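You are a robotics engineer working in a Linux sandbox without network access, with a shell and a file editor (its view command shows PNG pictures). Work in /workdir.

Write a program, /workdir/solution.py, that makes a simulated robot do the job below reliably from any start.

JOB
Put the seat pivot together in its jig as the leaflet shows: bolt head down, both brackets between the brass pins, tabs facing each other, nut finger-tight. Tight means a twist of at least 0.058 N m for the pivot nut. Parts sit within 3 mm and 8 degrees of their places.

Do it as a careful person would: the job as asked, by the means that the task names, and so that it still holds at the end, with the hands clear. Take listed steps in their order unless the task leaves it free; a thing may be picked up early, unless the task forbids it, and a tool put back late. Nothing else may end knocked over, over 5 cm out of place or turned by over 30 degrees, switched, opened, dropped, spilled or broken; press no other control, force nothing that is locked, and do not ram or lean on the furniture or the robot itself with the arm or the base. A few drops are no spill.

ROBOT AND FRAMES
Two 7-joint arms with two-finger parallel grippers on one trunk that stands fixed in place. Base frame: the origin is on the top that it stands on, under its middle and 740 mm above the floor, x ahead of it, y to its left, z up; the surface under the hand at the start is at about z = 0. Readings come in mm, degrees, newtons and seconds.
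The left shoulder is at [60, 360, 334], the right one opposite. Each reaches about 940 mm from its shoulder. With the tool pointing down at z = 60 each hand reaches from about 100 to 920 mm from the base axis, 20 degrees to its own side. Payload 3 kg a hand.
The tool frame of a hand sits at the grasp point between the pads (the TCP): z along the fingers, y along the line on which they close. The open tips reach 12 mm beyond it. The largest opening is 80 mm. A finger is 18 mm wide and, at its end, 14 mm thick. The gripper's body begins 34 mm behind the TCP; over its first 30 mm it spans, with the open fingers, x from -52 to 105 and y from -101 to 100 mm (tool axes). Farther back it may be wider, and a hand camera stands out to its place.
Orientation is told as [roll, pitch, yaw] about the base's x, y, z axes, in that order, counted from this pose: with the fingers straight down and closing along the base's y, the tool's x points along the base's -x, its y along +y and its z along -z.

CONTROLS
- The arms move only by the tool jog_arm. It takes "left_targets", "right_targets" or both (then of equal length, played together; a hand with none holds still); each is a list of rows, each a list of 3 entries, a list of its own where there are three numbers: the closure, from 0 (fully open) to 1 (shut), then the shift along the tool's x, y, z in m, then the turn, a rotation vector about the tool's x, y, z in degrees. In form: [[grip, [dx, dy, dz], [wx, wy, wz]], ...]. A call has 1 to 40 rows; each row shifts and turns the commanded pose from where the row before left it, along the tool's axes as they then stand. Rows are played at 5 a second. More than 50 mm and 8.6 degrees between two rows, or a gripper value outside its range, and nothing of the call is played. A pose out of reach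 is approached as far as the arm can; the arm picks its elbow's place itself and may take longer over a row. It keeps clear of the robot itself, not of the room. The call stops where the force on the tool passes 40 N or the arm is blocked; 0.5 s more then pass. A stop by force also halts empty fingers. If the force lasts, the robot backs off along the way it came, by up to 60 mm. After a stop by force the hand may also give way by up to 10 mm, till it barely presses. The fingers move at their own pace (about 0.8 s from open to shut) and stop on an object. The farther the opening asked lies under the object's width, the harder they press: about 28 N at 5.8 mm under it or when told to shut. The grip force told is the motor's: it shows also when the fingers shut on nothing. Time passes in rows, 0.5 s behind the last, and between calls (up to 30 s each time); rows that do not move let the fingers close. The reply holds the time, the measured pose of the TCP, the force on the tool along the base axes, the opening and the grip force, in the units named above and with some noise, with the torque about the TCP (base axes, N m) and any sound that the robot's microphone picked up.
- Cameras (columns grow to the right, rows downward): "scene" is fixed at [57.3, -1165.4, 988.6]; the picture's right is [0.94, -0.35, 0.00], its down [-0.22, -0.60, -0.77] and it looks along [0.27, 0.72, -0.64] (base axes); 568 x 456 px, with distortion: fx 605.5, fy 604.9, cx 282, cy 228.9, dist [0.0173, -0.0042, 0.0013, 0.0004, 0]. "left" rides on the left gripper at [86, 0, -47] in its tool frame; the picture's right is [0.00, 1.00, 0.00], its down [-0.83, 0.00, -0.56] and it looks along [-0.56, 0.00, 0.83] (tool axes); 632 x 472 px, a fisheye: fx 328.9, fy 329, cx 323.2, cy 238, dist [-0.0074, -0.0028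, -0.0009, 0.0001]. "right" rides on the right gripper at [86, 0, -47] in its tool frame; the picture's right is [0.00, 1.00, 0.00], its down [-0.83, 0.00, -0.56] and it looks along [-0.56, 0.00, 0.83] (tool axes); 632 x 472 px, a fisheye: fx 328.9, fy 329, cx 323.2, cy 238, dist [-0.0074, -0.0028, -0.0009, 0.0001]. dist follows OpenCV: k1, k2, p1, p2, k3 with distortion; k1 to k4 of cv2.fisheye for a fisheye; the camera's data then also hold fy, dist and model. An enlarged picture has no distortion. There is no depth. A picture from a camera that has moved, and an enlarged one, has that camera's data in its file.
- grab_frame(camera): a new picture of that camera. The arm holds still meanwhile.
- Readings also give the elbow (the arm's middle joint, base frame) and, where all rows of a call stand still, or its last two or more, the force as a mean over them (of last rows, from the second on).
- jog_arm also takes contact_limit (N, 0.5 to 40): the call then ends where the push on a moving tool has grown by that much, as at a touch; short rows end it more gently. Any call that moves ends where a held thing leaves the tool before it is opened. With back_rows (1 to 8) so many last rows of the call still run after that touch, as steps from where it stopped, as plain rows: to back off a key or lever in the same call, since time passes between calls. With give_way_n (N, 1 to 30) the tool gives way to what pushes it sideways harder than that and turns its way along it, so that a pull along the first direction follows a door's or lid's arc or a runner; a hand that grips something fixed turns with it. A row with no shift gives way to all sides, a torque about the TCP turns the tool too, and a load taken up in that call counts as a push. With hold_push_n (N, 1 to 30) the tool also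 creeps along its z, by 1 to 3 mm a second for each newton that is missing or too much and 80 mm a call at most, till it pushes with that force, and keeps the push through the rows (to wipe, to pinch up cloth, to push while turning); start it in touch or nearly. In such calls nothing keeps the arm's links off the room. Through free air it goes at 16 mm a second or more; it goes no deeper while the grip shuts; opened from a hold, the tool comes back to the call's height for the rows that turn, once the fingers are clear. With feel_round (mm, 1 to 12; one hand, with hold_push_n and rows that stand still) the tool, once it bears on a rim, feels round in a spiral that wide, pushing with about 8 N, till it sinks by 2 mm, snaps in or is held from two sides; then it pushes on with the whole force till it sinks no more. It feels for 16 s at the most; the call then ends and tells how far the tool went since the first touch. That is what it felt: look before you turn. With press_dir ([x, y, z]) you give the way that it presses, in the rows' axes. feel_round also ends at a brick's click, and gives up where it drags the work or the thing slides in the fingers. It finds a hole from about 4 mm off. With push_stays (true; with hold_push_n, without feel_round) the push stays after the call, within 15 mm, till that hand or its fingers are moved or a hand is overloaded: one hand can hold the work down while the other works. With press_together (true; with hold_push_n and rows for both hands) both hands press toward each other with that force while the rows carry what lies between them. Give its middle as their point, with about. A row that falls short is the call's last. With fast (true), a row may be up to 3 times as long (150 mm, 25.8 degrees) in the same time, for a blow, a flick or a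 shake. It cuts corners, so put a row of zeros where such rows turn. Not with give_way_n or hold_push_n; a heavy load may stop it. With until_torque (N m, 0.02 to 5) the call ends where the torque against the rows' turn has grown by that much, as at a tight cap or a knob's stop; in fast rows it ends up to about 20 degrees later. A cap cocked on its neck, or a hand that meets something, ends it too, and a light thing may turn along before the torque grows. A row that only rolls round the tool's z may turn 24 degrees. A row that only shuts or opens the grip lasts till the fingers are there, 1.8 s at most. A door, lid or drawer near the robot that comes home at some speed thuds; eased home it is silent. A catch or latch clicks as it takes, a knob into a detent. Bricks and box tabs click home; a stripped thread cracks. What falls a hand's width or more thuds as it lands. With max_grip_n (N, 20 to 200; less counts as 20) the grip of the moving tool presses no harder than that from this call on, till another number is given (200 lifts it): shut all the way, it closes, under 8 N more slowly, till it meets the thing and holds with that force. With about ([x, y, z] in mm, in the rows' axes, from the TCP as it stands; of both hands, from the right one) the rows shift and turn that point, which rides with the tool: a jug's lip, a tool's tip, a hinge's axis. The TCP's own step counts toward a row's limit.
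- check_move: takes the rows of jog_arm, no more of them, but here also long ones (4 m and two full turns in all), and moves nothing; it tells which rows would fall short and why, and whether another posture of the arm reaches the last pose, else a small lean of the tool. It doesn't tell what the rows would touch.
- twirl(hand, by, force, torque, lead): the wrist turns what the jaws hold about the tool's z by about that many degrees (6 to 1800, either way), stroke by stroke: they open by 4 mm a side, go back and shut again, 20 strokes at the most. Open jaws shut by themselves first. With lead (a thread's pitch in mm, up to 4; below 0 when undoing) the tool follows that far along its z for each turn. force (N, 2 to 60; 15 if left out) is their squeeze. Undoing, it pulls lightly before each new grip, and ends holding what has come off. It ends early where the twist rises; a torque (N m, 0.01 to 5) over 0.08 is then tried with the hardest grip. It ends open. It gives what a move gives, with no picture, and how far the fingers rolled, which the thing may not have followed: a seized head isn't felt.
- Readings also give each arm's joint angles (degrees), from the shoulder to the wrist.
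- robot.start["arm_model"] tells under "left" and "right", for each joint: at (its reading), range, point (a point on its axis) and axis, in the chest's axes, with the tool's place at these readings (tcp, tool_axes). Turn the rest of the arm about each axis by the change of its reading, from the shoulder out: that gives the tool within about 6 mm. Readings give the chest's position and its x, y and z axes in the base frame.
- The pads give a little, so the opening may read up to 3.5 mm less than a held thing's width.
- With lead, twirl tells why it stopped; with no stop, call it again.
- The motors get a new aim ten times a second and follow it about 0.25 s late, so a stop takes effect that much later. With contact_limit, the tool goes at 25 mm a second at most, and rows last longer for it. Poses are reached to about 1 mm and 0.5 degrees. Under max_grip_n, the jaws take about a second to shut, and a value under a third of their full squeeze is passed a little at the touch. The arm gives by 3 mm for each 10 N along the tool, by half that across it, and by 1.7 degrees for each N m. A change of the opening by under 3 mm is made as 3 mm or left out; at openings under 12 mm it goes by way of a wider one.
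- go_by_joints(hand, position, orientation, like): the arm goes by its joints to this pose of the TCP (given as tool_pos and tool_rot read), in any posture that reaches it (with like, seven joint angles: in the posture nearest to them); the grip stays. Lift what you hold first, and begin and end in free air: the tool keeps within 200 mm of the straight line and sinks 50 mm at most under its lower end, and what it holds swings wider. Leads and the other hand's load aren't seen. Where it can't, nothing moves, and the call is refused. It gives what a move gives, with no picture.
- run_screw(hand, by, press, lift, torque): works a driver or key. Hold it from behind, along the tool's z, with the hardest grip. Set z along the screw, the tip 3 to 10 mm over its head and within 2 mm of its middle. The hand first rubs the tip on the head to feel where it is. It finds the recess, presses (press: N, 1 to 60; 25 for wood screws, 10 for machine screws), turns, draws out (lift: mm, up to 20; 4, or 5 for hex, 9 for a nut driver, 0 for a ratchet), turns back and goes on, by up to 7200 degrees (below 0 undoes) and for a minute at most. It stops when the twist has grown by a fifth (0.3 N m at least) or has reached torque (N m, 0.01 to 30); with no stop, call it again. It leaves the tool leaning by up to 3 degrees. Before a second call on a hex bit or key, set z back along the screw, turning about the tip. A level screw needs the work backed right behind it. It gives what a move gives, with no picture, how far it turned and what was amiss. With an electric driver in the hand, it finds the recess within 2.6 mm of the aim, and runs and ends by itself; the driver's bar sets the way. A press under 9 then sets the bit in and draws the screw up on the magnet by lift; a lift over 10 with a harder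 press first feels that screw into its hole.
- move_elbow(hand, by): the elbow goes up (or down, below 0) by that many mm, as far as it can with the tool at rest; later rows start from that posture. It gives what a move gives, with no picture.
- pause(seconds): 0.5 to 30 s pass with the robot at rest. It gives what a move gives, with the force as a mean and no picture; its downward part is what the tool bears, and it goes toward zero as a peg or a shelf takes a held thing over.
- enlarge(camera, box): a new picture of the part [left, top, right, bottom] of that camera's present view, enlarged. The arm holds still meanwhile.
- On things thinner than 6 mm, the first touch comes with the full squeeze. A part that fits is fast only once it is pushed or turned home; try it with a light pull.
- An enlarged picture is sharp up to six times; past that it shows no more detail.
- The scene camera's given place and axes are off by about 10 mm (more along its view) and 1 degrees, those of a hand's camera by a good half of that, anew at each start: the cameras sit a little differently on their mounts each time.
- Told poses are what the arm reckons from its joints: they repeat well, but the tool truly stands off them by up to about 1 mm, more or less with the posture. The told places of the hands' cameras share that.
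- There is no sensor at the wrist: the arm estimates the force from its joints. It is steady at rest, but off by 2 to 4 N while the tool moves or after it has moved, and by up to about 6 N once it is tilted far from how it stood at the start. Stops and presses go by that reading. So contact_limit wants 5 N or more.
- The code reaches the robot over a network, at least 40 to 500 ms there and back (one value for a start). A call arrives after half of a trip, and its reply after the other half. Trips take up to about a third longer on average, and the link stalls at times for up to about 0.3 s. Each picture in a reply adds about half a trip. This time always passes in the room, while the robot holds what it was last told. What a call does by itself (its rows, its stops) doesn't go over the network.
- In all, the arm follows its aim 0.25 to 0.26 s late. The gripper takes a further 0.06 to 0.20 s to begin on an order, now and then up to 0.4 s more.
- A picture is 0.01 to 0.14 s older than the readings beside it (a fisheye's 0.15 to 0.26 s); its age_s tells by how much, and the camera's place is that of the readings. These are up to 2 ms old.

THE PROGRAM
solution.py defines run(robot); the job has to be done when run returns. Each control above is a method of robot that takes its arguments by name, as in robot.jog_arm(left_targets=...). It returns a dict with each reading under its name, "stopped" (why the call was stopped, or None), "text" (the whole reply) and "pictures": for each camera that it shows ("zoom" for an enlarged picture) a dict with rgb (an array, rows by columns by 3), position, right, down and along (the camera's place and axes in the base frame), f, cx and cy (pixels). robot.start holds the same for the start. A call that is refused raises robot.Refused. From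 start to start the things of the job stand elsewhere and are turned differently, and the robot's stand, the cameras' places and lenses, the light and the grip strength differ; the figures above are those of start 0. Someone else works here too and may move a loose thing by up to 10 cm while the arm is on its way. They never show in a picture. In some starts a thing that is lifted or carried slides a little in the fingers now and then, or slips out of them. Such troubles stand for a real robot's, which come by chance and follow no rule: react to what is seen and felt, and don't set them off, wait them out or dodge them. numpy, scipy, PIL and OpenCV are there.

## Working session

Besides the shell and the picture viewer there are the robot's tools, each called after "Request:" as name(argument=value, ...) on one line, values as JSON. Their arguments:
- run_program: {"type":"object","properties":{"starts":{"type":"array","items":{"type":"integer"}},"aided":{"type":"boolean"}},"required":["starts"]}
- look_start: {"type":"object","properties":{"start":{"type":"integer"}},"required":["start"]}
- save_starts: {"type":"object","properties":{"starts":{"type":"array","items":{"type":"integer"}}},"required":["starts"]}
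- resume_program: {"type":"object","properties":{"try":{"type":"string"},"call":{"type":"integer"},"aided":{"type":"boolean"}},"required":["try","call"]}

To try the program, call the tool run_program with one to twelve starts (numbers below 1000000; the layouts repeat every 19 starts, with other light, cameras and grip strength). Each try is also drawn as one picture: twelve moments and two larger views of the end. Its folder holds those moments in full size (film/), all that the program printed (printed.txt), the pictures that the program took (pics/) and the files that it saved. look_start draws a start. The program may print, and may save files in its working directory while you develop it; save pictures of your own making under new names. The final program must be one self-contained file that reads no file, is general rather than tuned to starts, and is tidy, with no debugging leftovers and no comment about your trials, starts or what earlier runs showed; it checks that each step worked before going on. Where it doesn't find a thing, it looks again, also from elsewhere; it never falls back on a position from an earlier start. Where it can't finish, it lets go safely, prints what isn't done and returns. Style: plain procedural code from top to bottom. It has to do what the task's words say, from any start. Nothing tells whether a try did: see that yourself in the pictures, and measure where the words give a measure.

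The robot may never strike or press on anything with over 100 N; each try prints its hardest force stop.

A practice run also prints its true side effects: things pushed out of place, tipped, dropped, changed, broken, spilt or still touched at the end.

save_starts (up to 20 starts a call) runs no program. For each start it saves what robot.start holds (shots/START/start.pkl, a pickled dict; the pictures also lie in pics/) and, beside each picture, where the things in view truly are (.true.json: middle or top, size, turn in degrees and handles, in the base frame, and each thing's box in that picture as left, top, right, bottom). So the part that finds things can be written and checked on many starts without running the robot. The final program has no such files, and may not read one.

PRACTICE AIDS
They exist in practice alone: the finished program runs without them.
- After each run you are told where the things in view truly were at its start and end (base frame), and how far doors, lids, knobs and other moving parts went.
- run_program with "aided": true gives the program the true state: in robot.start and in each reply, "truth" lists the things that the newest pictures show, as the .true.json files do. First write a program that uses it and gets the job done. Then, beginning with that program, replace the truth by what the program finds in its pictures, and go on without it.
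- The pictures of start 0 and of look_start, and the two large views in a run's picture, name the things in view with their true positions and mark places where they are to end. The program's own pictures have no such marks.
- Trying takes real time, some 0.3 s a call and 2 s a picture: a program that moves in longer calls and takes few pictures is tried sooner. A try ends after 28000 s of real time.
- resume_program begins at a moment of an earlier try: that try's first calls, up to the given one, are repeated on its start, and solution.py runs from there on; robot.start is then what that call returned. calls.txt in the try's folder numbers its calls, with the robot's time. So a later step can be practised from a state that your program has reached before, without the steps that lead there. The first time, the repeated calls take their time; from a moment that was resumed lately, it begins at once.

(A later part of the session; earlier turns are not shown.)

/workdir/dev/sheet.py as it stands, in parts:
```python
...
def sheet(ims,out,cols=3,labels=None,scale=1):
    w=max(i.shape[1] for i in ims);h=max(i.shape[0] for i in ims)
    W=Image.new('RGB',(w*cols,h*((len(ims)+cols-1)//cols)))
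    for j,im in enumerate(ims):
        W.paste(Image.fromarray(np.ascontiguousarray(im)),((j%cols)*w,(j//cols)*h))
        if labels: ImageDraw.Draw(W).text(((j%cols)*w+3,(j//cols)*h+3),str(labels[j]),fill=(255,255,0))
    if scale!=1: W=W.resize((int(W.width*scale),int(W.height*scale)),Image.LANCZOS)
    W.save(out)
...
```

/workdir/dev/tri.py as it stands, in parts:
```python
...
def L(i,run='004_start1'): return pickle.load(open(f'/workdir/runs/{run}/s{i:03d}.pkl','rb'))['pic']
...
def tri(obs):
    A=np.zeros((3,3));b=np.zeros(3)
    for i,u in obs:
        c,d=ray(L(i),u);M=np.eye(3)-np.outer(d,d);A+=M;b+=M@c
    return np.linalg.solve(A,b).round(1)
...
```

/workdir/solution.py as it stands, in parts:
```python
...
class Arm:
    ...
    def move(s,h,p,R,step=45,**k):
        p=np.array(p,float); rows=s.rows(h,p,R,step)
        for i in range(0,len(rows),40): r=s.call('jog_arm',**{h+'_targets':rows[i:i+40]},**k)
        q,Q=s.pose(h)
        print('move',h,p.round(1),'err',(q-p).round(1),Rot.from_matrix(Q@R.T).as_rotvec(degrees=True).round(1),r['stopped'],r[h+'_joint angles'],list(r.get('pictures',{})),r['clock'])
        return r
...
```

```bash
cd /workdir; cat > dev/fit0.py <<'E'
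import numpy as np, cv2, pickle
from scipy.spatial.transform import Rotation as Rot
def unit(v): return v/(np.linalg.norm(v,axis=-1,keepdims=True)+1e-12)
def axes(pic):
    U,_,V=np.linalg.svd(np.array([pic['right'],pic['down'],pic['along']]).T); return U@V
def cam(pic,m):
    Q=axes(pic); return pic['position']+Q@m[:3],Q@Rot.from_rotvec(m[3:],degrees=True).as_matrix()
def proj(pic,m,X):
    C,Q=cam(pic,m); c=(X-C)@Q; return c[:,:2]/c[:,2:]*pic['f']+[pic['cx'],pic['cy']]
def tone(pic,blur):
    k=('t',round(blur,1))
    if k not in pic: pic[k]=cv2.GaussianBlur(np.log(pic['rgb'].astype(np.float32)+15),(0,0),blur)
    return pic[k]
def offsets(pic,uv,n,sig):
    blur=float(np.clip(round(sig/4*2)/2,1.0,3)); st=blur*0.6
    s=np.arange(-int(3*sig/st)-3,int(3*sig/st)+4)*st; t=np.c_[-n[:,1],n[:,0]]; im=tone(pic,blur)
    pr=0
    for a in(-2,-1,0,1,2):
        xy=(uv[:,None]+s[None,:,None]*n[:,None]+1.5*a*t[:,None]).astype(np.float32)
        pr=pr+cv2.remap(im,xy[...,0],xy[...,1],cv2.INTER_CUBIC,borderMode=cv2.BORDER_REPLICATE)/5
    g=np.linalg.norm(pr[:,2:]-pr[:,:-2],axis=2)/(2*st)*blur*2.5; s=s[1:-1]
    a,b,c=g[:,:-2],g[:,1:-1],g[:,2:]; pk=(b>a)&(b>=c)
    d=s[1:-1]+st*0.5*(a-c)/np.minimum(a-2*b+c,-1e-9)*pk
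    w=pk*b**2/(b**2+0.15**2)*np.exp(-d**2/(2*sig**2))
    W=w.sum(1)+1e-9; mu=(w*d).sum(1)/W; var=(w*(d-mu[:,None])**2).sum(1)/W
    return mu,W/(W+0.2)/(1+var/(0.3*sig)**2),w.max(1)
def fit(pics,fn,x0,prior,sigs,verbose=True):
    """fn(x,k)->P,T,visible,mount"""
    x=np.array(x0,float);prior=np.array(prior,float);free=np.flatnonzero(prior>0)
    for sig in sigs:
        A=np.diag(1/prior[free]**2);b=(np.array(x0)[free]-x[free])/prior[free]**2;sc=[]
        for k,pic in enumerate(pics):
            P,T,vis,m=fn(x,k);uv=proj(pic,m,P);t=unit(proj(pic,m,P+0.01*T)-uv);n=np.c_[-t[:,1],t[:,0]]
            ok=vis&(uv>4).all(1)&(uv<np.array(pic['rgb'].shape[1::-1])-5).all(1)
            if ok.sum()<3: continue
            mu,w,q=offsets(pic,uv[ok],n[ok],sig);J=[]
            for i in free:
                y=x.copy();y[i]+=1e-3;P2,_,_,m2=fn(y,k);J.append(((proj(pic,m2,P2[ok])-uv[ok])*n[ok]).sum(1)/1e-3)
            J=np.array(J).T;w=w/sig**2;A+=J.T@(J*w[:,None]);b+=J.T@(w*mu);sc.append((round(float(q.mean()),2),round(float(np.sqrt((w*mu**2).sum()/w.sum())),2)))
        x[free]+=np.linalg.solve(A,b)
    sd=np.zeros(len(x));sd[free]=np.sqrt(np.diag(np.linalg.inv(A)))
    if verbose: print(sc)
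    return x,sd
def draw(pics,fn,x):
    out=[]
    for k,pic in enumerate(pics):
        P,T,vis,m=fn(x,k);im=(255*(pic['rgb']/255.)**0.7).astype(np.uint8).copy()
        for u in proj(pic,m,P[vis]):
            if np.abs(u).max()<5000: cv2.circle(im,(int(u[0]*16),int(u[1]*16)),14,(0,255,0),-1,cv2.LINE_AA,4)
        out.append(im)
    return out
def line(a,b,n):
    a,b=np.array(a,float),np.array(b,float);t=(np.arange(n)+.5)/n;return np.c_[a+t[:,None]*(b-a),np.tile(unit(b-a),(n,1))]
def poly(V,n): return np.vstack([line(V[i],V[(i+1)%len(V)],n) for i in range(len(V))])
def circ(c,r,n,a0=0,a1=360):
    a=np.radians(a0+(np.arange(n)+.5)/n*(a1-a0));return np.c_[np.array(c)+r*np.c_[np.cos(a),np.sin(a),0*a],-np.sin(a),np.cos(a),0*a]
def sil(c,r,z0,z1,C,n,r1=None):
    r1=r if r1 is None else r1
    v=C[:2]-np.array(c[:2]);d=np.linalg.norm(v);a=np.arctan2(v[1],v[0]);b=np.arccos(min(r/d,1))
    return np.vstack([line([c[0]+r*np.cos(a+s*b),c[1]+r*np.sin(a+s*b),z0],[c[0]+r1*np.cos(a+s*b),c[1]+r1*np.sin(a+s*b),z1],n) for s in(1,-1)])
def Rz(a): return Rot.from_euler('z',a,degrees=True).as_matrix()
E
cat > dev/m_jig.py <<'E'
from fit0 import *; from tri import L; from sheet import sheet
pics=[L(i) for i in range(9)]
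N='x y yaw wu0 wu1 wv0 wv1 wz du0 du1 dv0 dv1 dz hr ha pu pv pr pz ptr ru0 ru1 rv0 rv1 rz rr'.split()
x0=[269.4,-133.7,-90,-24,82,-23,67,16,-57,110,-48,81,10,7.8,0,36,15.5,4,112,2,-47,99,-37,70,12,5.5]+[0]*6
pr=[10,10,5]+[5]*4+[5]+[5]*4+[0.001]+[1,30,3,3,1,5,1]+[3]*5+[1]+[5]*3+[.7]*3
def fn(x,k):
    p=dict(zip(N,x));m=x[-6:];R=Rz(p['yaw']);o=np.array([p['x'],p['y'],0]);C=(cam(pics[k],m)[0]-o)@R
    rect=lambda s:poly([[p[s+'u0'],p[s+'v0'],p[s+'z']],[p[s+'u1'],p[s+'v0'],p[s+'z']],[p[s+'u1'],p[s+'v1'],p[s+'z']],[p[s+'u0'],p[s+'v1'],p[s+'z']]],25)
    E=[rect('w'),rect('d'),poly([[p['hr']*np.cos(np.radians(p['ha']+60*i)),p['hr']*np.sin(np.radians(p['ha']+60*i)),p['wz']] for i in range(6)],6)]
    for s in(1,-1): E+=[sil([p['pu'],s*p['pv']],p['pr'],30,100,C,15),circ([p['pu'],s*p['pv'],p['pz']],p['ptr'],10)]
    for a in'01':
        for b in'01': E.append(circ([p['ru'+a],p['rv'+b],p['rz']],p['rr'],12))
    E=np.vstack(E);return E[:,:3]@R.T+o,E[:,3:]@R.T,np.ones(len(E),bool),m
x,sd=fit(pics,fn,x0,pr,[12,12,8,8,8,6,6,4,4,4,3,3,2,2,2,1.5,1.5,1,1,1,1])
for n,a,b in zip(N+list('XYZabc'),x,sd): print(n,round(a,2),'+-',round(b,2),end=' | ')
np.save('m_right.npy',x[-6:])
ims=draw(pics,fn,x);sheet([ims[i] for i in(2,7)],'../v/a.png',2)
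E
cd dev; python3 m_jig.py
```

```text
[(0.75, 0.63), (0.82, 0.49), (0.9, 0.25), (0.79, 0.48), (0.86, 0.36), (0.84, 0.44), (0.83, 0.44), (0.85, 0.35), (0.84, 0.47)]
x 269.69 +- 0.02 | y -130.06 +- 0.03 | yaw -90.05 +- 0.02 | wu0 -24.01 +- 0.04 | wu1 81.93 +- 0.05 | wv0 -24.1 +- 0.03 | wv1 66.01 +- 0.04 | wz 16.05 +- 0.1 | du0 -59.64 +- 0.06 | du1 109.39 +- 0.07 | dv0 -49.61 +- 0.05 | dv1 79.34 +- 0.05 | dz 10.0 +- 0.0 | hr 7.63 +- 0.03 | ha 0.08 +- 0.59 | pu 35.94 +- 0.04 | pv 15.28 +- 0.02 | pr 3.85 +- 0.01 | pz 112.22 +- 0.1 | ptr 1.42 +- 0.02 | ru0 -48.87 +- 0.06 | ru1 98.86 +- 0.07 | rv0 -38.88 +- 0.05 | rv1 68.99 +- 0.06 | rz 12.18 +- 0.13 | rr 5.25 +- 0.02 | X 4.02 +- 0.06 | Y 1.25 +- 0.08 | Z 3.71 +- 0.08 | a 0.7 +- 0.01 | b 0.05 +- 0.01 | c 0.23 +- 0.01 | 
```

View /workdir/v/a.png

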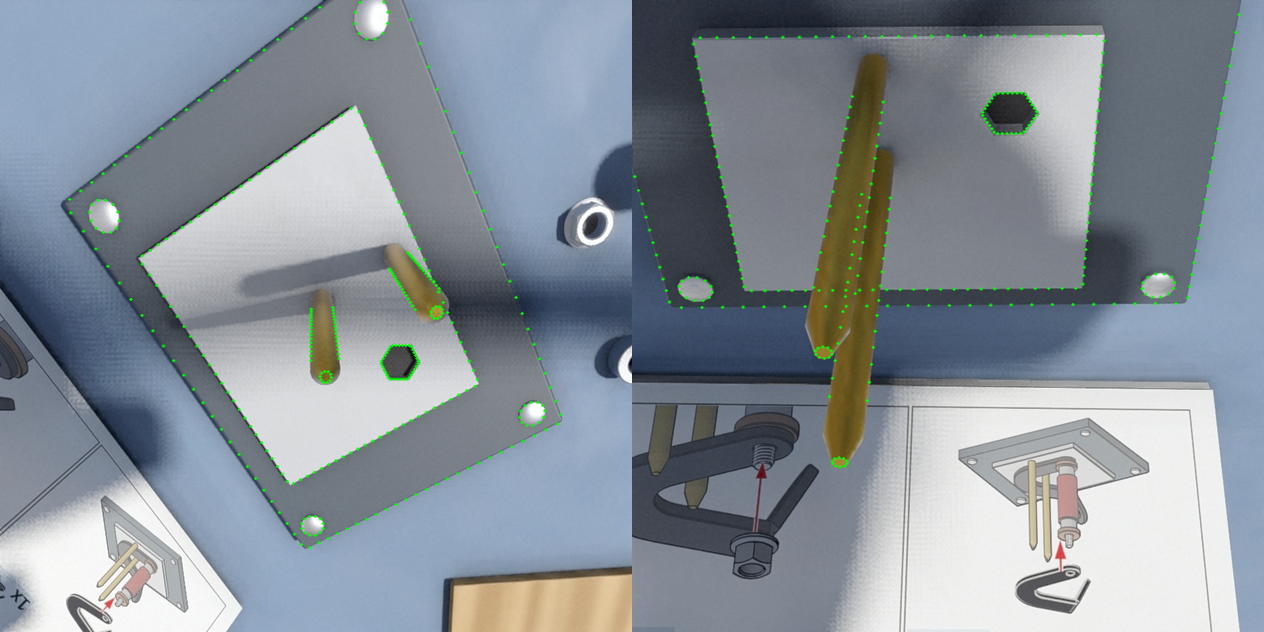

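```bash
cd /workdir
cat > dev/m_br.py <<'E'
from fit0 import *; from tri import L; from sheet import sheet
pics=[L(i) for i in (9,10,11,12)]; m=np.load('m_right.npy')
for p in pics: print(p['position'],p['f'])
N='x y z yaw w l1 R ang l2 th hr ta tl tw thl thr'.split()
x0=[215,-295,24,-107,11,50,24,135,45,4,4.5,60,25,11,20,4.5]
pr=[10,10,1,5,2,10,10,5,10,1,1,20,10,2,10,1]
def fn(x,k):
    p=dict(zip(N,x));R=Rz(p['yaw']);o=np.array([p['x'],p['y'],p['z']]);C=(cam(pics[k],m)[0]-o)@R
    w=p['w'];a=np.radians(p['ang']);d=np.array([np.cos(a),np.sin(a),0]);n=np.array([-d[1],d[0],0]);c=np.array([p['l1'],p['R'],0]);e=c-n*p['R']
    f=e+d*p['l2']
    rev=lambda E:np.c_[E[:,:3],-E[:,3:]]
    top=np.vstack([circ([0,0,0],w,16,90,270),line([0,-w,0],[p['l1'],-w,0],20),circ(c,p['R']+w,30,-90,-90+p['ang']),line(e-n*w,f-n*w,15),line(f+n*w,e+n*w,15),rev(circ(c,p['R']-w,15,-90,-90+p['ang'])),line([p['l1'],w,0],[0,w,0],20),rev(circ([0,0,0],p['hr'],16))])
    out=np.cross(top[:,3:],[0,0,1]);front=((C-top[:,:3])*out).sum(1)>0
    bot=top-[0,0,p['th'],0,0,0]
    E=np.vstack([top,bot]);vis=np.r_[np.ones(len(top),bool),front]
    return E[:,:3]@R.T+o,E[:,3:]@R.T,vis,m
x,sd=fit(pics,fn,x0,pr,[25,25,20,20,15,15,12,12,8,8,8,6,6,4,4,4,3,3,2,2,2,1.5,1.5,1,1,1,1])
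for n,a,b in zip(N,x,sd): print(n,round(a,2),'+-',round(b,2),end=' | ')
ims=draw(pics,fn,x);sheet(ims,'../v/a.png',4,scale=0.7)
E
cd dev; python3 m_br.py
```

```text
[ 239.5 -153.9  223.1] 1031.8
[ 241.4 -154.8  222.9] 1037.9
[ 239.9 -159.8  224.8] 1028.8
[ 246.1 -160.6  221.1] 1020.6
[(0.77, 0.58), (0.85, 0.34), (0.81, 0.45), (0.85, 0.29)]
x 220.02 +- 0.08 | y -292.29 +- 0.4 | z 27.0 +- 0.58 | yaw -107.2 +- 0.06 | w 10.37 +- 0.03 | l1 41.19 +- 0.15 | R 23.73 +- 0.09 | ang 129.88 +- 0.14 | l2 45.0 +- 10.0 | th 3.56 +- 0.05 | hr 4.06 +- 0.03 | ta 60.0 +- 20.0 | tl 25.0 +- 10.0 | tw 11.0 +- 2.0 | thl 20.0 +- 10.0 | thr 4.5 +- 1.0 | 
```

View /workdir/v/a.png

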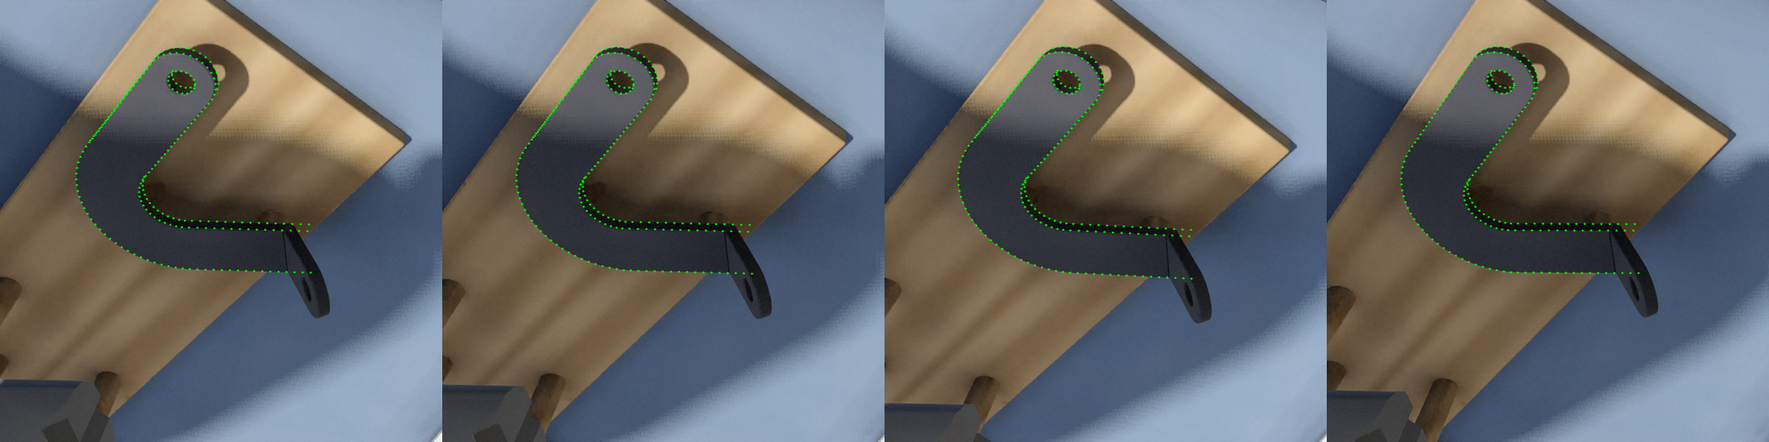

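```bash
mkdir -p /workdir/src; cd /workdir/src; cat > 00_head.py <<'E'
"""Assemble the seat pivot in its jig.

Order, from the leaflet: bolt (head in the hexagon pocket), lower bracket (tab
up), washer, spacer, tube, spacer, washer, upper bracket (tab down), nut.

Lengths are in mm and angles in degrees. A pose is a 4 x 4 matrix, in the base
frame unless its name says otherwise.
"""
from types import SimpleNamespace

import cv2
import numpy as np
from scipy import ndimage
from scipy.spatial.transform import Rotation

HANDS = ("left", "right")
OTHER = {"left": "right", "right": "left"}

# What the program knows: the robot, its last readings and the things it has seen.
state = SimpleNamespace()


class Setback(Exception):
    """A step did not work. It may be tried again."""


E
cat > 10_geom.py <<'E'
# ---------------------------------------------------------------- geometry

def unit(v):
    return v / (np.linalg.norm(v, axis=-1, keepdims=True) + 1e-12)


def wrap(angle, period=360.0):
    return (angle + period / 2) % period - period / 2


def shift(x=0.0, y=0.0, z=0.0):
    pose = np.eye(4)
    pose[:3, 3] = x, y, z
    return pose


def turn(x=0.0, y=0.0, z=0.0):
    """The pose that turns by this rotation vector."""
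    pose = np.eye(4)
    pose[:3, :3] = Rotation.from_rotvec([x, y, z], degrees=True).as_matrix()
    return pose


def inverse(pose):
    return np.linalg.inv(pose)


def carry(pose, points):
    """Points of the pose's own frame, in the frame that the pose is given in."""
    return np.asarray(points, float) @ pose[:3, :3].T + pose[:3, 3]


def twist_of(pose):
    return Rotation.from_matrix(pose[:3, :3]).as_rotvec(degrees=True)


def yaw_of(pose):
    return np.degrees(np.arctan2(pose[1, 0], pose[0, 0]))


def tilt_of(pose):
    return np.degrees(np.arccos(np.clip(pose[2, 2], -1, 1)))


def between(start, end, part):
    """The pose that lies this part of the way from start to end."""
    pose = start @ turn(*part * twist_of(inverse(start) @ end))
    pose[:3, 3] = start[:3, 3] + part * (end[:3, 3] - start[:3, 3])
    return pose


def steps(start, end, length, angle):
    """Poses along the straight way to end, at most this length and angle apart."""
    way = inverse(start) @ end
    count = int(np.ceil(max(np.linalg.norm(way[:3, 3]) / length,
                            np.linalg.norm(twist_of(way)) / angle, 1)))
    return [between(start, end, (i + 1) / count) for i in range(count)]


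def pointing_down(point, yaw, lean=0.0):
    """A tool pose at point. With lean above 0 the camera's side is the lower one."""
    return shift(*point) @ turn(z=yaw) @ turn(y=180 - lean)


def block(low, high, radius=0.0, pose=np.eye(4)):
    """A solid: a box in the frame of pose, with its upright edges rounded."""
    low, high = np.array(low, float), np.array(high, float)
    return pose @ shift(*(low + high) / 2), (high - low) / 2, radius


def post(x, y, radius, bottom, top):
    return block((x - radius, y - radius, bottom), (x + radius, y + radius, top), radius)


def placed(pose, solids):
    return [(pose @ frame, half, radius) for frame, half, radius in solids]


def distance_to(solids, points):
    """Distance from each point to the nearest solid, below 0 inside of one."""
    best = np.full(points.shape[:-1], 1e3)
    for frame, half, radius in solids:
        out = np.abs((points - frame[:3, 3]) @ frame[:3, :3]) - half
        x, y, z = out[..., 0] + radius, out[..., 1] + radius, out[..., 2]
        flat = np.hypot(np.maximum(x, 0), np.maximum(y, 0))
        flat += np.minimum(np.maximum(x, y), 0) - radius
        gap = np.hypot(np.maximum(flat, 0), np.maximum(z, 0))
        best = np.minimum(best, gap + np.minimum(np.maximum(flat, z), 0))
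    return best


def near_to(solids, points, reach):
    """The solids that may come within reach of the box round these points."""
    low, high = points.reshape(-1, 3).min(0) - reach, points.reshape(-1, 3).max(0) + reach
    return [solid for solid in solids
            if (np.abs(solid[0][:3, 3] - (low + high) / 2)
                < np.abs(solid[0][:3, :3]) @ solid[1] + (high - low) / 2).all()]


def skin(solids, spacing):
    """Points on the surfaces of the solids."""
    points = [np.zeros((0, 3))]
    for frame, half, radius in solids:
        axes = [np.linspace(-h, h, int(np.ceil(2 * h / spacing)) + 1) for h in half]
        grid = np.stack(np.meshgrid(*axes), -1).reshape(-1, 3)
        grid = grid[(np.abs(grid) > half - 1e-6).any(1)]
        core = np.clip(grid[:, :2], radius - half[:2], half[:2] - radius)
        out = grid[:, :2] - core
        length = np.linalg.norm(out, axis=1, keepdims=True)
        grid[:, :2] = core + out * np.minimum(1, radius / np.maximum(length, 1e-9))
        points.append(carry(frame, grid))
    return np.vstack(points)


E
cat > 20_arm.py <<'E'
# ---------------------------------------------------------------- the arms

SIDE = {"left": -1.0, "right": 1.0}
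UPPER_ARM = np.array([82.5, 0.0, 316.0])
FOREARM = np.array([-82.5, 0.0, 384.0])
WRIST_TO_TCP = np.array([-88.0, 0.0, 207.0])
CAMERA_PLACE = np.array([86.0, 0.0, -48.0])
PARKED = np.array([-65.0, -25.0, 0.0, 125.0, 0.0, 80.0, -20.0])
READY = np.array([10.0, -30.0, 0.0, 135.0, 0.0, 75.0, 0.0])

HAND_BODY = [block((-22, -102, -62), (22, 102, -35), 8),
             block((-32, -102, -145), (32, 102, -62), 20),
             block((-53, -19, -82), (-22, 19, -37)),
             block((66, -17, -72), (106, 17, -34)),
             block((25, -10, -104), (90, 10, -62))]
FIXTURES = [post(0, 0, 55, 0, 110), block((-115, -40, 0), (70, 40, 125), 20),
            post(-80, 0, 40, 0, 1300), block((790, -900, 0), (900, 600, 1300))]


def fingers(opening):
    solids = []
    for side in (turn(), turn(z=180)):
        solids.append(block((-9, opening / 2, -10), (9, opening / 2 + 14, 12), pose=side))
        solids.append(block((-11, opening / 2 + 5, -36), (11, opening / 2 + 26, -10), pose=side))
    return solids


def spin(axis, angles):
    """Rotation matrices about the y (1) or the z (2) axis."""
    c, s = np.cos(np.radians(angles)), np.sin(np.radians(angles))
    i, j = (axis + 1) % 3, (axis + 2) % 3
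    result = np.zeros((len(c), 3, 3))
    result[:, axis, axis] = 1
    result[:, i, i], result[:, i, j], result[:, j, i], result[:, j, j] = c, -s, s, c
    return result


def shoulder_of(hand):
    return np.array([60.0, -360.0 * SIDE[hand], 334.0])


def chain(hand, joints):
    """For rows of joint angles: each link's axes, a point on each joint, and the TCP."""
    axes = [spin(2, SIDE[hand] * joints[:, 0])]
    for i in range(1, 7):
        axes.append(axes[-1] @ (spin(1, joints[:, i]) if i % 2
                                else spin(2, SIDE[hand] * joints[:, i])))
    shoulder = np.tile(shoulder_of(hand), (len(joints), 1))
    elbow = shoulder + axes[2] @ UPPER_ARM
    wrist = elbow + axes[3] @ FOREARM
    tcp = wrist + axes[5] @ WRIST_TO_TCP
    return axes, [shoulder, shoulder, shoulder, elbow, wrist, wrist, tcp]


def pose_at(hand, joints):
    axes, points = chain(hand, joints[None])
    pose = shift(*points[6][0])
    pose[:3, :3] = axes[6][0]
    return pose


def limit_room(hand, joints):
    low, high = np.array(state.robot.start["arm_model"][hand]["range"]).T
    return np.minimum(joints - low, high - joints).min(-1)


def postures(hand, pose):
    """The joint angles that reach pose, sampled over the last joint's range."""
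    low, high = np.array(state.robot.start["arm_model"][hand]["range"]).T
    last = np.tile(np.arange(low[6], high[6], 2.0), 4)
    wrist_way = np.tile(np.repeat([1, -1], len(last) // 4), 2)
    shoulder_way = np.repeat([1, -1], len(last) // 2)
    sixth = pose[:3, :3] @ spin(2, -SIDE[hand] * last)
    reach = pose[:3, 3] - sixth @ WRIST_TO_TCP - shoulder_of(hand)
    a, b = np.linalg.norm(UPPER_ARM), np.linalg.norm(FOREARM)
    bend = ((reach ** 2).sum(1) - a * a - b * b) / (2 * a * b)
    fourth = np.degrees(np.arccos(np.clip(bend, -1, 1)) + np.arccos(UPPER_ARM @ FOREARM / a / b))
    in_fourth = spin(1, -fourth) @ UPPER_ARM + FOREARM
    in_sixth = np.einsum("nij,ni->nj", sixth, reach)
    slope = in_fourth[:, 2] / np.hypot(in_sixth[:, 0], in_sixth[:, 2])
    pitch = np.degrees(np.arctan2(-in_sixth[:, 0], in_sixth[:, 2])
                       + wrist_way * np.arccos(np.clip(slope, -1, 1)))
    in_fifth = np.einsum("nij,nj->ni", spin(1, pitch), in_sixth)
    roll = np.degrees(np.arctan2(0, in_fourth[:, 0]) - np.arctan2(in_fifth[:, 1], in_fifth[:, 0]))
    third = sixth @ spin(1, -pitch) @ spin(2, -roll) @ spin(1, -fourth)
    swing = np.degrees(np.arctan2(shoulder_way * third[:, 1, 2], shoulder_way * third[:, 0, 2]))
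    lift = shoulder_way * np.degrees(np.arccos(np.clip(third[:, 2, 2], -1, 1)))
    swivel = np.degrees(np.arctan2(shoulder_way * third[:, 2, 1], -shoulder_way * third[:, 2, 0]))
    joints = np.c_[SIDE[hand] * swing, lift, SIDE[hand] * swivel, fourth,
                   SIDE[hand] * roll, pitch, last]
    joints = low + (joints - low) % 360
    return joints[(np.abs(bend) < 1) & (np.abs(slope) < 1) & (joints < high).all(1)]


def track(hand, joints, pose):
    """Move each posture to a pose nearby with the least joint motion; also tell the miss."""
    for _ in range(3):
        axes, points = chain(hand, joints)
        left = Rotation.from_matrix(pose[:3, :3] @ axes[6].transpose(0, 2, 1)).as_rotvec()
        error = np.c_[pose[:3, 3] - points[6], 300 * left]
        columns = []
        for i in range(7):
            axis = axes[i][:, :, 1] if i % 2 else SIDE[hand] * axes[i][:, :, 2]
            columns.append(np.c_[np.cross(axis, points[6] - points[i]), 300 * axis])
        jacobian = np.stack(columns, -1)
        square = jacobian @ jacobian.transpose(0, 2, 1) + 100 * np.eye(6)
        push = np.linalg.solve(square, error[..., None])
        joints = joints + np.degrees((jacobian * push).sum(1))
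    return joints, np.linalg.norm(error, axis=1)


def link_balls(hand, joints):
    """Middles and radii of balls that cover the arm, from its foot to the hand."""
    axes, points = chain(hand, joints)
    layout = [(0, 0, (0, 0, -280), 75), (0, 0, (0, 0, -200), 65), (0, 0, (0, 0, -110), 62),
              (0, 0, (0, -55, 0), 65), (0, 0, (0, 55, 0), 65),
              (1, 0, (0, 0, 110), 62), (1, 0, (0, 0, 210), 62),
              (3, 3, (0, -50, 0), 62), (3, 3, (0, 50, 0), 62), (3, 3, (-82, 0, 80), 62),
              (4, 4, (0, 0, -210), 62), (4, 4, (0, 60, -110), 55),
              (4, 4, (0, 60, 0), 58), (4, 4, (0, 0, 0), 56),
              (5, 4, (-88, 0, -25), 52), (5, 4, (-88, 0, 45), 50)]
    middles = [points[joint] + axes[link] @ np.array(place, float)
               for link, joint, place, _ in layout]
    return np.stack(middles, 1), np.array([ball[3] for ball in layout])


def obstacles(leave_out=()):
    """The solids of the room and of the things that lie about."""
    solids = list(FIXTURES)
    for thing in state.things:
        if not any(thing is other for other in leave_out):
            solids += placed(thing.pose, SOLIDS[thing.kind])
    return solids


def hand_points(hand, spacing):
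    """Points on the hand and on what it holds, in the tool's frame."""
    solids = HAND_BODY + fingers(state.reading[hand + "_finger_gap"])
    if state.held[hand] is not None:
        solids = solids + placed(state.held[hand].pose, SOLIDS[state.held[hand].kind])
    return skin(solids, spacing)


def arm_room(hand, joints, with_hand=False):
    """For rows of joint angles: the least gap to the room, to the arm itself and its twin."""
    middles, radii = link_balls(hand, joints)
    axes, points = chain(hand, joints)
    outline = hand_points(hand, 25 if with_hand else 45)
    tool = np.einsum("nij,kj->nki", axes[6], outline) + points[6][:, None]
    moving = np.concatenate([middles[:, 5:], tool], 1)
    sizes = np.r_[radii[5:], np.zeros(len(outline))]
    count = len(sizes) if with_hand else len(radii) - 5
    solids = near_to(obstacles(), moving[:, :count], 120)
    gaps = np.minimum(distance_to(solids, moving[:, :count]), moving[:, :count, 2])
    room = (gaps - sizes[:count]).min(1)
    twin = joints_of(OTHER[hand])
    balls = list(zip(link_balls(OTHER[hand], twin[None])[0][0], radii))
    balls.append((carry(pose_at(OTHER[hand], twin), (0, 0, -60)), 115))
    for middle, radius in balls:
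        room = np.minimum(room, (np.linalg.norm(moving - middle, axis=2) - sizes).min(1) - radius)
    for i in range(7):
        gaps = np.linalg.norm(moving[:, 7:] - middles[:, i, None], axis=2) - sizes[7:]
        room = np.minimum(room, gaps.min(1) - radii[i])
    return room


def hand_room(points, poses, solids):
    """The least gap between points of the tool's frame, taken through poses, and the solids."""
    swept = np.stack([carry(pose, points) for pose in poses])
    return distance_to(near_to(solids, swept, 40), swept).min()


def best_posture(hand, poses):
    """The posture at the first pose from which the arm best passes through all the others.

    Returns its cost and joint angles; the cost is infinite where there is none.
    """
    first = postures(hand, poses[0])
    first = first[limit_room(hand, first) > 3]
    first = first[::1 + len(first) // 80]
    if not len(first):
        return np.inf, None
    joints, limits, room = first, limit_room(hand, first), arm_room(hand, first)
    cost = np.abs(first - joints_of(hand)).max(1) / 150 + (np.abs(first[:, 2]) / 110) ** 2
    for start, end in zip(poses, poses[1:]):
        for pose in steps(start, end, 20, 8):
            before = joints
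            joints, miss = track(hand, joints, pose)
            limits = np.minimum(limits, limit_room(hand, joints))
            cost += np.where(miss > 1.5, np.inf, (np.abs(joints - before).max(1) / 20) ** 4)
        room = np.minimum(room, arm_room(hand, joints))
    cost += 2 * np.clip(1 - limits / 20, 0, 2) ** 2 + 2 * np.clip(1 - room / 50, 0, 2) ** 2
    cost[(limits < 2) | (room < 8)] = np.inf
    return cost.min(), first[cost.argmin()]


def way_is_clear(hand, start, end):
    count = int(np.abs(end - start).max() / 3) + 2
    room = arm_room(hand, np.linspace(start, end, count), with_hand=True)
    return room.min() >= min(30, room[0] - 3, room[-1] - 3)


def joint_way(hand, goal):
    """Postures that lead from the present one to goal by clear, straight joint moves."""
    start = joints_of(hand)
    if way_is_clear(hand, start, goal):
        return [goal]
    ends = []
    for joints in (start, goal):
        raised, pose = joints[None], pose_at(hand, joints)
        for above in steps(pose, shift(z=max(20, 330 - pose[2, 3])) @ pose, 20, 8):
            higher, miss = track(hand, raised, above)
            if miss[0] > 1.5 or limit_room(hand, higher)[0] < 2:
                break
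            raised = higher
        ends.append(raised[0] if way_is_clear(hand, joints, raised[0]) else joints)
    middle = (ends[0] + ends[1]) / 2
    ready = np.r_[middle[0], READY[1:6], middle[6]]
    trials = [middle, (middle + ready) / 2, ready, READY]
    trials += list(middle + np.random.default_rng(0).normal(0, 30, (60, 7)))
    for via in trials:
        if (limit_room(hand, via) > 3 and arm_room(hand, via[None], with_hand=True)[0] > 30
                and way_is_clear(hand, ends[0], via) and way_is_clear(hand, via, ends[1])):
            return [ends[0], via, ends[1], goal]
    raise Setback("no clear way for the %s arm" % hand)


E
cat > 25_move.py <<'E'
# ---------------------------------------------------------------- moving

def command(name, **arguments):
    """Call one of the robot's controls and keep its readings."""
    try:
        reply = getattr(state.robot, name)(**arguments)
    except state.robot.Refused as refusal:
        raise Setback("%s was refused: %s" % (name, refusal))
    if "left_tool_pos" in reply:
        state.reading = reply
    return reply


def joints_of(hand):
    return np.array(state.reading[hand + "_joint angles"], float)


def tool_pose(hand):
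    roll, pitch, yaw = state.reading[hand + "_tool_rot"]
    return (shift(*state.reading[hand + "_tool_pos"])
            @ turn(z=yaw) @ turn(y=pitch) @ turn(x=roll) @ turn(y=180))


def rows_through(hand, start, poses, length=45.0):
    rows = []
    for end in poses:
        for pose in steps(start, end, length, 8.0):
            way = inverse(start) @ pose
            rows.append([state.grip[hand], (way[:3, 3] / 1000).tolist(), twist_of(way).tolist()])
            start = pose
    return rows


def play(hand, rows, **options):
    """Play rows; the aim is then where the last of them ended. Returns why they stopped."""
    for i in range(0, len(rows), 40):
        reply = command("jog_arm", **{hand + "_targets": rows[i:i + 40]}, **options)
        for _, move, twist in rows[i:i + 40]:
            state.aim[hand] = state.aim[hand] @ shift(*1000 * np.array(move)) @ turn(*twist)
        miss = np.linalg.norm(tool_pose(hand)[:3, 3] - state.aim[hand][:3, 3])
        if reply["stopped"] or miss > 8 or "hold_push_n" in options:
            state.aim[hand] = tool_pose(hand)
        if reply["stopped"] or (miss > 8 and "hold_push_n" not in options):
            return reply["stopped"] or "it fell short"
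    return None


def still(hand, count=1):
    return [[state.grip[hand], [0.0] * 3, [0.0] * 3]] * count


def glide(hand, *poses, length=45.0, **options):
    """Move the tool in straight lines through free air."""
    rows = rows_through(hand, state.aim[hand], poses, length)
    stopped = play(hand, rows + still(hand), **options)
    if stopped:
        raise Setback("the %s hand was stopped: %s" % (hand, stopped))


def go_to_posture(hand, goal):
    """Go by the joints, in stretches short enough to keep to the way that was checked."""
    start = joints_of(hand)
    for end in joint_way(hand, goal):
        swing = np.abs(end - start)
        if swing.max() < 0.5:
            continue
        count = int(np.ceil(max(swing[:6].max() / 70, swing[6] / 120)))
        for joints in np.linspace(start, end, count + 1)[1:]:
            pose = pose_at(hand, joints)
            angles = Rotation.from_matrix((pose @ turn(y=180))[:3, :3]).as_euler("xyz", True)
            reply = command("go_by_joints", hand=hand, position=pose[:3, 3].tolist(),
                            orientation=angles.tolist(), like=joints.tolist())
            state.aim[hand] = pose
            if reply["stopped"] or np.linalg.norm(tool_pose(hand)[:3, 3] - pose[:3, 3]) > 8:
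                state.aim[hand] = tool_pose(hand)
                raise Setback("the %s arm was stopped: %s" % (hand, reply["stopped"]))
        start = end


def park(hand):
    if np.abs(joints_of(hand) - PARKED)[:6].max() > 15:
        go_to_posture(hand, PARKED)


def travel(hand, *poses):
    """Go to the first pose, in a posture that also passes through the others."""
    park(OTHER[hand])
    cost, goal = best_posture(hand, poses)
    if not np.isfinite(cost):
        raise Setback("out of the %s arm's reach" % hand)
    go_to_posture(hand, goal)


def set_opening(hand, opening):
    state.grip[hand] = float(np.clip(1 - opening / 80, 0, 1))
    play(hand, still(hand, 2))


def begin(robot):
    state.robot, state.reading = robot, robot.start
    state.aim = {hand: tool_pose(hand) for hand in HANDS}
    state.grip = dict.fromkeys(HANDS, 0.0)
    state.held = dict.fromkeys(HANDS)
    state.mount = {hand: np.eye(4) for hand in HANDS}
    state.things = []


E
cd /workdir; cat > dev/t_ik.py <<'E'
import pickle,glob,time
src=''.join(open(f).read() for f in sorted(glob.glob('/workdir/src/[012]*.py')))
exec(src); SOLIDS={}
st=pickle.load(open('/workdir/shots/0/start.pkl','rb'))
begin(SimpleNamespace(start=st))
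np.set_printoptions(precision=1,suppress=True,linewidth=150)
for h in HANDS:
    print(pose_at(h,joints_of(h)),tool_pose(h))
    Q=postures(h,tool_pose(h)); print(len(Q),max(np.abs(pose_at(h,q)-tool_pose(h)).max() for q in Q),Q[np.abs(Q-joints_of(h)).max(1).argmin()])
    print('parked',pose_at(h,PARKED)[:3,3],'ready',pose_at(h,READY)[:3,3])
state.reading=dict(st); state.reading['left_joint angles']=PARKED
for P in [(246,-337,22),(216,-498,15),(189,-561,15),(181,-322,12),(270,-130,80),(241,311,12),(535,169,12),(432,292,12)]:
    t=time.time();out=[]
    for yaw in range(-180,180,30):
        g=pointing_down(P,yaw); c,q=best_posture('right',[shift(z=110)@g,g]); out.append(c)
        if c==min(out): b=q
    print(P,np.array(out),b,round(time.time()-t,2))
E
python3 dev/t_ik.py
```

```text
[[ -1.   -0.    0.  513.5]
 [ -0.    1.   -0.  421.1]
 [ -0.   -0.   -1.  323.3]
 [  0.    0.    0.    1. ]] [[ -1.    0.    0.  513.7]
 [  0.    1.    0.  420.7]
 [ -0.    0.   -1.  323.5]
 [  0.    0.    0.    1. ]]
103 6.252776074688882e-13 [ -4.9 -14.8  -2.6 136.2  -0.8  58.5  -7. ]
parked [238.2 742.2 462.8] ready [447.7 291.6 422.2]
[[ -1.    0.    0.  561.7]
 [  0.    1.    0.  -59.3]
 [ -0.    0.   -1.  344.6]
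 [  0.    0.    0.    1. ]] [[ -1.    0.    0.  561.7]
 [  0.    1.    0.  -59.9]
 [ -0.    0.   -1.  343.7]
 [  0.    0.    0.    1. ]]
87 6.465938895416912e-13 [ 29.5   5.8   1.5 109.4  -0.2  64.7  31. ]
parked [ 238.2 -742.2  462.8] ready [ 447.7 -291.6  422.2]
(246, -337, 22) [inf inf inf inf inf inf inf inf inf inf inf inf] [ 110.3   21.6 -118.5  167.5 -139.   -29.6  -17. ] 0.42
(216, -498, 15) [inf inf inf inf inf inf inf inf inf inf inf inf] [  50.2   21.8 -106.6  164.6 -134.4  -29.9  -69. ] 0.44
(189, -561, 15) [5.5 5.6 5.5 5.5 5.7 5.9 5.5 5.6 5.5 5.5 5.5 5.5] [  19.5    8.9  -83.7  154.8 -159.2  -25.6  -53. ] 0.4
(181, -322, 12) [inf inf inf inf inf inf inf inf inf inf inf inf] None 0.01
(270, -130, 80) [1.8 2.  2.2 1.7 1.6 1.6 1.6 1.6 1.6 1.6 1.6 1.7] [ -5.7 -50.2  63.5 166.2  54.8  57.3  39. ] 0.38
(241, 311, 12) [1.7 1.9 2.5 2.7 2.8 inf inf 1.2 1.6 1.6 1.3 1.5] [ 42.3  48.9  40.7  90.1 -36.8  55.1  65. ] 0.43
(535, 169, 12) [1.1 1.3 1.5 1.3 0.5 0.3 0.2 0.2 0.3 0.5 0.7 0.9] [46.5 42.6  1.9 87.  -1.7 50.3 19. ] 0.38
(432, 292, 12) [1.  1.2 1.4 1.7 0.7 0.4 0.3 0.3 0.3 0.4 0.6 0.8] [59.2 50.6  1.6 72.8 -1.5 56.7  1. ] 0.38
```

```bash
cd /workdir/src; cat > 30_cam.py <<'E'
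# ---------------------------------------------------------------- pictures

def as_view(picture, hand):
    """A picture with what is needed to measure in it."""
    u, _, v = np.linalg.svd(np.array([picture["right"], picture["down"], picture["along"]]).T)
    told = shift(*picture["position"])
    told[:3, :3] = u @ v
    return SimpleNamespace(
        rgb=picture["rgb"], told=told, hand=hand, tool=tool_pose(hand), maps={},
        opening=state.reading[hand + "_finger_gap"], dist=picture.get("dist"),
        focal=np.array([picture["f"], picture.get("fy", picture["f"])]),
        middle=np.array([picture["cx"], picture["cy"]]))


def camera_of(view):
    return view.told @ state.mount[view.hand]


def project(view, points):
    """Pixels of points that are given in the camera's frame."""
    flat, depth = points[..., :2], points[..., 2:]
    if view.dist is None:
        return flat / np.maximum(depth, 1e-3) * view.focal + view.middle
    angle = np.arctan2(np.linalg.norm(flat, axis=-1, keepdims=True), depth)
    bent = angle * np.polyval(np.r_[view.dist[::-1], 1], angle ** 2)
    return unit(flat) * bent * view.focal + view.middle


def pixels_of(view, points):
    return project(view, carry(inverse(camera_of(view)), points))


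def in_frame(view, pixels, margin=4):
    size = np.array(view.rgb.shape[1::-1])
    return ((pixels > margin) & (pixels < size - 1 - margin)).all(-1)


def present_view(hand):
    """The hand camera's lens and place as it now stands, without a new picture."""
    view = as_view(state.robot.start["pictures"][hand], hand)
    view.told = tool_pose(hand) @ state.camera_in_tool[hand]
    return view


def enlarge(hand, box):
    return as_view(command("enlarge", camera=hand, box=box)["pictures"]["zoom"], hand)


def close_up(hand, point, radius):
    """An enlarged picture of the ball of this radius round point."""
    view = present_view(hand)
    middle = pixels_of(view, point)
    half = radius / np.linalg.norm(point - camera_of(view)[:3, 3]) * view.focal[0]
    low = np.maximum(middle - max(half, 30), 0)
    high = np.minimum(middle + max(half, 30), view.rgb.shape[1::-1])
    if (high - low < 20).any():
        raise Setback("the place to look at is out of the camera's view")
    return enlarge(hand, [*low.tolist(), *high.tolist()])


def viewing_pose(point, yaw, distance, slant, lean=0.0):
    """The tool pose whose camera sees point from this distance, slant degrees off plumb."""
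    eye = shift(*point) @ turn(z=yaw) @ turn(y=-slant) @ shift(z=distance)
    return pointing_down(eye[:3, 3], yaw, lean) @ shift(*-CAMERA_PLACE)


def in_sight(eye, point, solids):
    line = point + np.linspace(25, np.linalg.norm(eye - point), 60)[:, None] * unit(eye - point)
    return distance_to(solids, line).min() > 10


def go_to_look(hands, point, distance, slant, yaws, leave_out=()):
    """Bring a hand camera to see point, from the first of the yaws that suits. Returns both."""
    options = []
    for hand in hands:
        points = hand_points(hand, 12)
        for rank, yaw in enumerate(yaws):
            for extra, lean in ((0, 0), (0, -25), (50, 0), (50, -25), (130, -25)):
                pose = viewing_pose(point, yaw, distance + extra, slant, lean)
                if (hand_room(points, [pose], obstacles()) > 25
                        and in_sight(carry(pose, CAMERA_PLACE), point, obstacles(leave_out))):
                    cost, goal = best_posture(hand, [pose])
                    cost += 0.3 * rank + extra / 40 - lean / 50 + 2 * hands.index(hand)
                    options.append((cost, hand, yaw, goal))
                    if cost < 2 + 0.3 * rank:
                        break
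            if options and min(option[0] for option in options) < 1.5 + 0.3 * rank:
                break
    for cost, hand, yaw, goal in sorted(options, key=lambda option: option[0])[:4]:
        if np.isfinite(cost):
            try:
                park(OTHER[hand])
                go_to_posture(hand, goal)
                play(hand, still(hand))
                return hand, yaw
            except Setback as setback:
                print("Trying another view:", setback)
    raise Setback("no place to look from")


E
python3 - <<'E'
s=open('/workdir/src/25_move.py').read()
s=s.replace('''    state.things = []
''','''    state.camera_in_tool = {
        hand: inverse(tool_pose(hand)) @ as_view(robot.start["pictures"][hand], hand).told
        for hand in HANDS}
    state.things = []
''')
open('/workdir/src/25_move.py','w').write(s)
E
cd /workdir; cat > dev/build.py <<'E'
import sys,glob
def build(pats,extra=()):
    fs=sorted(f for p in pats for f in glob.glob(f'/workdir/src/{p}*.py'))
    return ''.join(open(f).read() for f in fs+list(extra))
if __name__=='__main__':
    open('/workdir/solution.py','w').write(build(sys.argv[1].split(','),sys.argv[2:]).rstrip()+'\n')
E
cat > dev/collect1.py <<'E'
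import pickle,time
SOLIDS={'leaflet':[block((-212,-3,0),(212,60,295),pose=shift(y=-96)@turn(x=-26)),block((-212,-40,0),(212,100,120))],
 'pivot bolt':[post(0,0,5,-50,50)],'pivot tube':[post(0,0,24,-24,24)],'lower hinge bracket':[post(0,0,60,-30,16)],'upper hinge bracket':[post(0,0,60,-30,35)],
 'zone':[block((200,-300,0),(480,50,112))]}
LOG=[]
def keep(v,tag):
    LOG.append((tag,{k:x for k,x in vars(v).items() if k!='maps'}))
def run(robot):
    np.set_printoptions(precision=1,suppress=True,linewidth=150)
    begin(robot); t0=time.time()
    r=robot.grab_frame(camera='scene')
    T={(t['name'],tuple(t['centre'])):t for t in robot.start['truth']+r['truth']}
    lf=[t for t in T.values() if t['name']=='leaflet'][0]
    state.things=[SimpleNamespace(kind='leaflet',pose=shift(*lf['centre'][:2])@turn(z=lf['yaw'])),SimpleNamespace(kind='zone',pose=np.eye(4))]
    for h in HANDS: glide(h,shift(z=430-tool_pose(h)[2,3])@tool_pose(h))
    for h,ys in(('left',(230,-20)),('right',(-250,-540))):
        for y in ys:
            pose=pointing_down((330,y,440),0,-28)@shift(*-CAMERA_PLACE)
            travel(h,pose); play(h,still(h)); print(h,joints_of(h),tool_pose(h)[:3,3]-pose[:3,3],state.reading['clock'],time.time()-t0)
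            r=command('grab_frame',camera=h); keep(as_view(r['pictures'][h],h),'fish')
            T.update({(t['name'],tuple(t['centre'])):t for t in r['truth']})
            for x in(210,480): keep(close_up(h,np.array([x,y,0.]),170),'survey')
    for t in T.values():
        if t['name'] in SOLIDS and t['name']!='leaflet': state.things.append(SimpleNamespace(kind=t['name'],pose=shift(*t['centre'])))
    pickle.dump((LOG,list(T.values())),open('log.pkl','wb'))
    for t in sorted(T.values(),key=lambda t:t['centre'][1]):
        n=t['name']
        if n in('leaflet','hardware board','bracket rest'): continue
        P=np.array(t['centre']); rad={'pivot bolt':25,'pivot tube':40}.get(n,80 if 'bracket' in n else 25)
        if n=='pivot bolt': P=P+[0,0,45]
        if 'upper' in n: P[2]=max(P[2],18)
        me=[x for x in state.things if x.kind in(n,'zone')]
        hands=['right','left'] if P[1]<-100 else ['left','right']
        try:
            h,y=go_to_look(hands,P,220 if rad==80 else 190,25,[0,40,-40,80,-80,120,-120,180],me); keep(close_up(h,P,rad),(n,P))
            print(n,h,y,joints_of(h),state.reading['clock'],round(time.time()-t0))
            if 'washer' in n: continue
            h,y=go_to_look([h],P,220 if rad==80 else 190,30,[y+90,y-90,y+130,y-130,y+55,y-55,y+180],me); keep(close_up(h,P,rad),(n,P))
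            print(n,h,y,joints_of(h),state.reading['clock'],round(time.time()-t0))
        except Setback as e: print('FAIL',n,e)
    pickle.dump((LOG,list(T.values())),open('log.pkl','wb'))
E
python3 dev/build.py 0,1,2,30 dev/collect1.py
```

```text
(no output)
```

Request:
run_program(starts=[3], aided=true)

```text
start 3: the program ran to its end; ended at 163 s after 103 calls; force stops 0; side effects: none; picture: runs/005_start3/film.png
truly, at the start (base frame, mm): pivot bolt middle [335.0, 134.0, 58.0], turned -87.0 degrees; lower hinge bracket middle [318.0, -361.0, 36.0], turned -105.0 degrees; leather pivot washer middle [289.0, 132.0, 18.0], turned -87.0 degrees; pivot spacer middle [312.0, -254.0, 6.0], turned 118.0 degrees; pivot tube middle [509.0, 130.0, 24.0], turned 135.0 degrees; pivot spacer middle [470.0, 135.0, 6.0], turned 179.0 degrees; leather pivot washer middle [292.0, 77.0, 18.0], turned -87.0 degrees; upper hinge bracket middle [283.0, -486.0, 31.0], turned -105.0 degrees; pivot nut middle [441.0, 12.0, 5.0], turned -9.0 degrees; leaflet middle [591.0, -241.0, 133.0], turned -95.0 degrees; hardware board middle [319.0, 58.0, 15.0], turned -87.0 degrees
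truly, at the end (base frame, mm): pivot bolt middle [335.0, 134.0, 58.0], turned -87.0 degrees; lower hinge bracket middle [318.0, -361.0, 36.0], turned -105.0 degrees; leather pivot washer middle [289.0, 132.0, 18.0], turned -87.0 degrees; pivot spacer middle [312.0, -254.0, 6.0], turned 118.0 degrees; pivot tube middle [509.0, 130.0, 24.0], turned 135.0 degrees; pivot spacer middle [470.0, 135.0, 6.0], turned 179.0 degrees; leather pivot washer middle [292.0, 77.0, 18.0], turned -87.0 degrees; upper hinge bracket middle [283.0, -486.0, 31.0], turned -105.0 degrees; pivot nut middle [441.0, 12.0, 5.0], turned -9.0 degrees; hardware board middle [319.0, 58.0, 15.0], turned -87.0 degrees; leaflet middle [591.0, -241.0, 133.0], turned -95.0 degrees
left [  6.6 -19.1   9.7 132.5   9.9  93.4  13. ] [-0.4 -0.4  0.4] 11.2 7.749168395996094
left [ 18.    3.3  24.6 109.9  17.4  88.4  39.3] [ 0.1  0.1 -0.1] 15.5 13.007694721221924
right [-20.6 -23.3  31.4 133.   14.4  95.5   3.4] [ 0.3 -0.2 -0.1] 25.8 21.71227192878723
right [-33.8 -16.    9.7 130.   -8.7  91.2 -23.2] [-0.4 -0.3 -0.1] 31.6 27.81923532485962
upper hinge bracket right 0 [ 42.3 -80.2 -80.6 164.6 -67.  105.5  27.7] 39.0 36
upper hinge bracket right 130 [ -78.   -13.    39.6  160.9 -145.8   -5.5  -20.7] 46.5 42
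lower hinge bracket right 0 [-112.7   78.9   98.4  163.7  -59.6   97.7   51. ] 64.4 56
lower hinge bracket right 130 [ -77.8  -28.    73.5  157.1 -147.2  -16.    17.5] 81.8 70
pivot spacer right 0 [ 83.4 -83.  -69.4 167.1 -44.9  95.7  72.1] 91.5 78
pivot spacer right -90 [-23.7 -54.   68.7 170.3  62.8  58.1  77. ] 101.6 86
pivot nut left 0 [ 20.1   7.4  23.3 136.2  -4.7  37.   47. ] 112.7 94
pivot nut left -90 [ 39.8   6.5  -0.2 138.4  -0.1  35.2 -50.4] 117.8 98
leather pivot washer left 0 [ -6.5 -37.5  66.  159.6  47.7  49.1  18.2] 122.6 102
pivot tube left 0 [  9.5  11.2  16.9 135.5  -5.8  33.8  30.8] 126.7 105
pivot tube left 90 [ 77.   17.8 -47.5 134.7  23.   35.4 101.6] 131.2 109
leather pivot washer left 0 [ 69.1 -16.2 -29.8 168.7 -17.6  26.7  56.2] 139.8 115
pivot bolt left 0 [ 54.  -24.5 -16.3 160.   -9.4  44.2  46. ] 142.8 117
pivot bolt left 90 [ -8.9 -34.5  53.4 158.4  36.1  50.1 103.7] 148.4 122
pivot spacer left 0 [ 14.5   8.7  13.4 142.8  -3.7  28.6  30.8] 152.8 125
pivot spacer left 90 [ 86.3  16.8 -53.3 142.   27.3  30.5 100.2] 162.1 132
```

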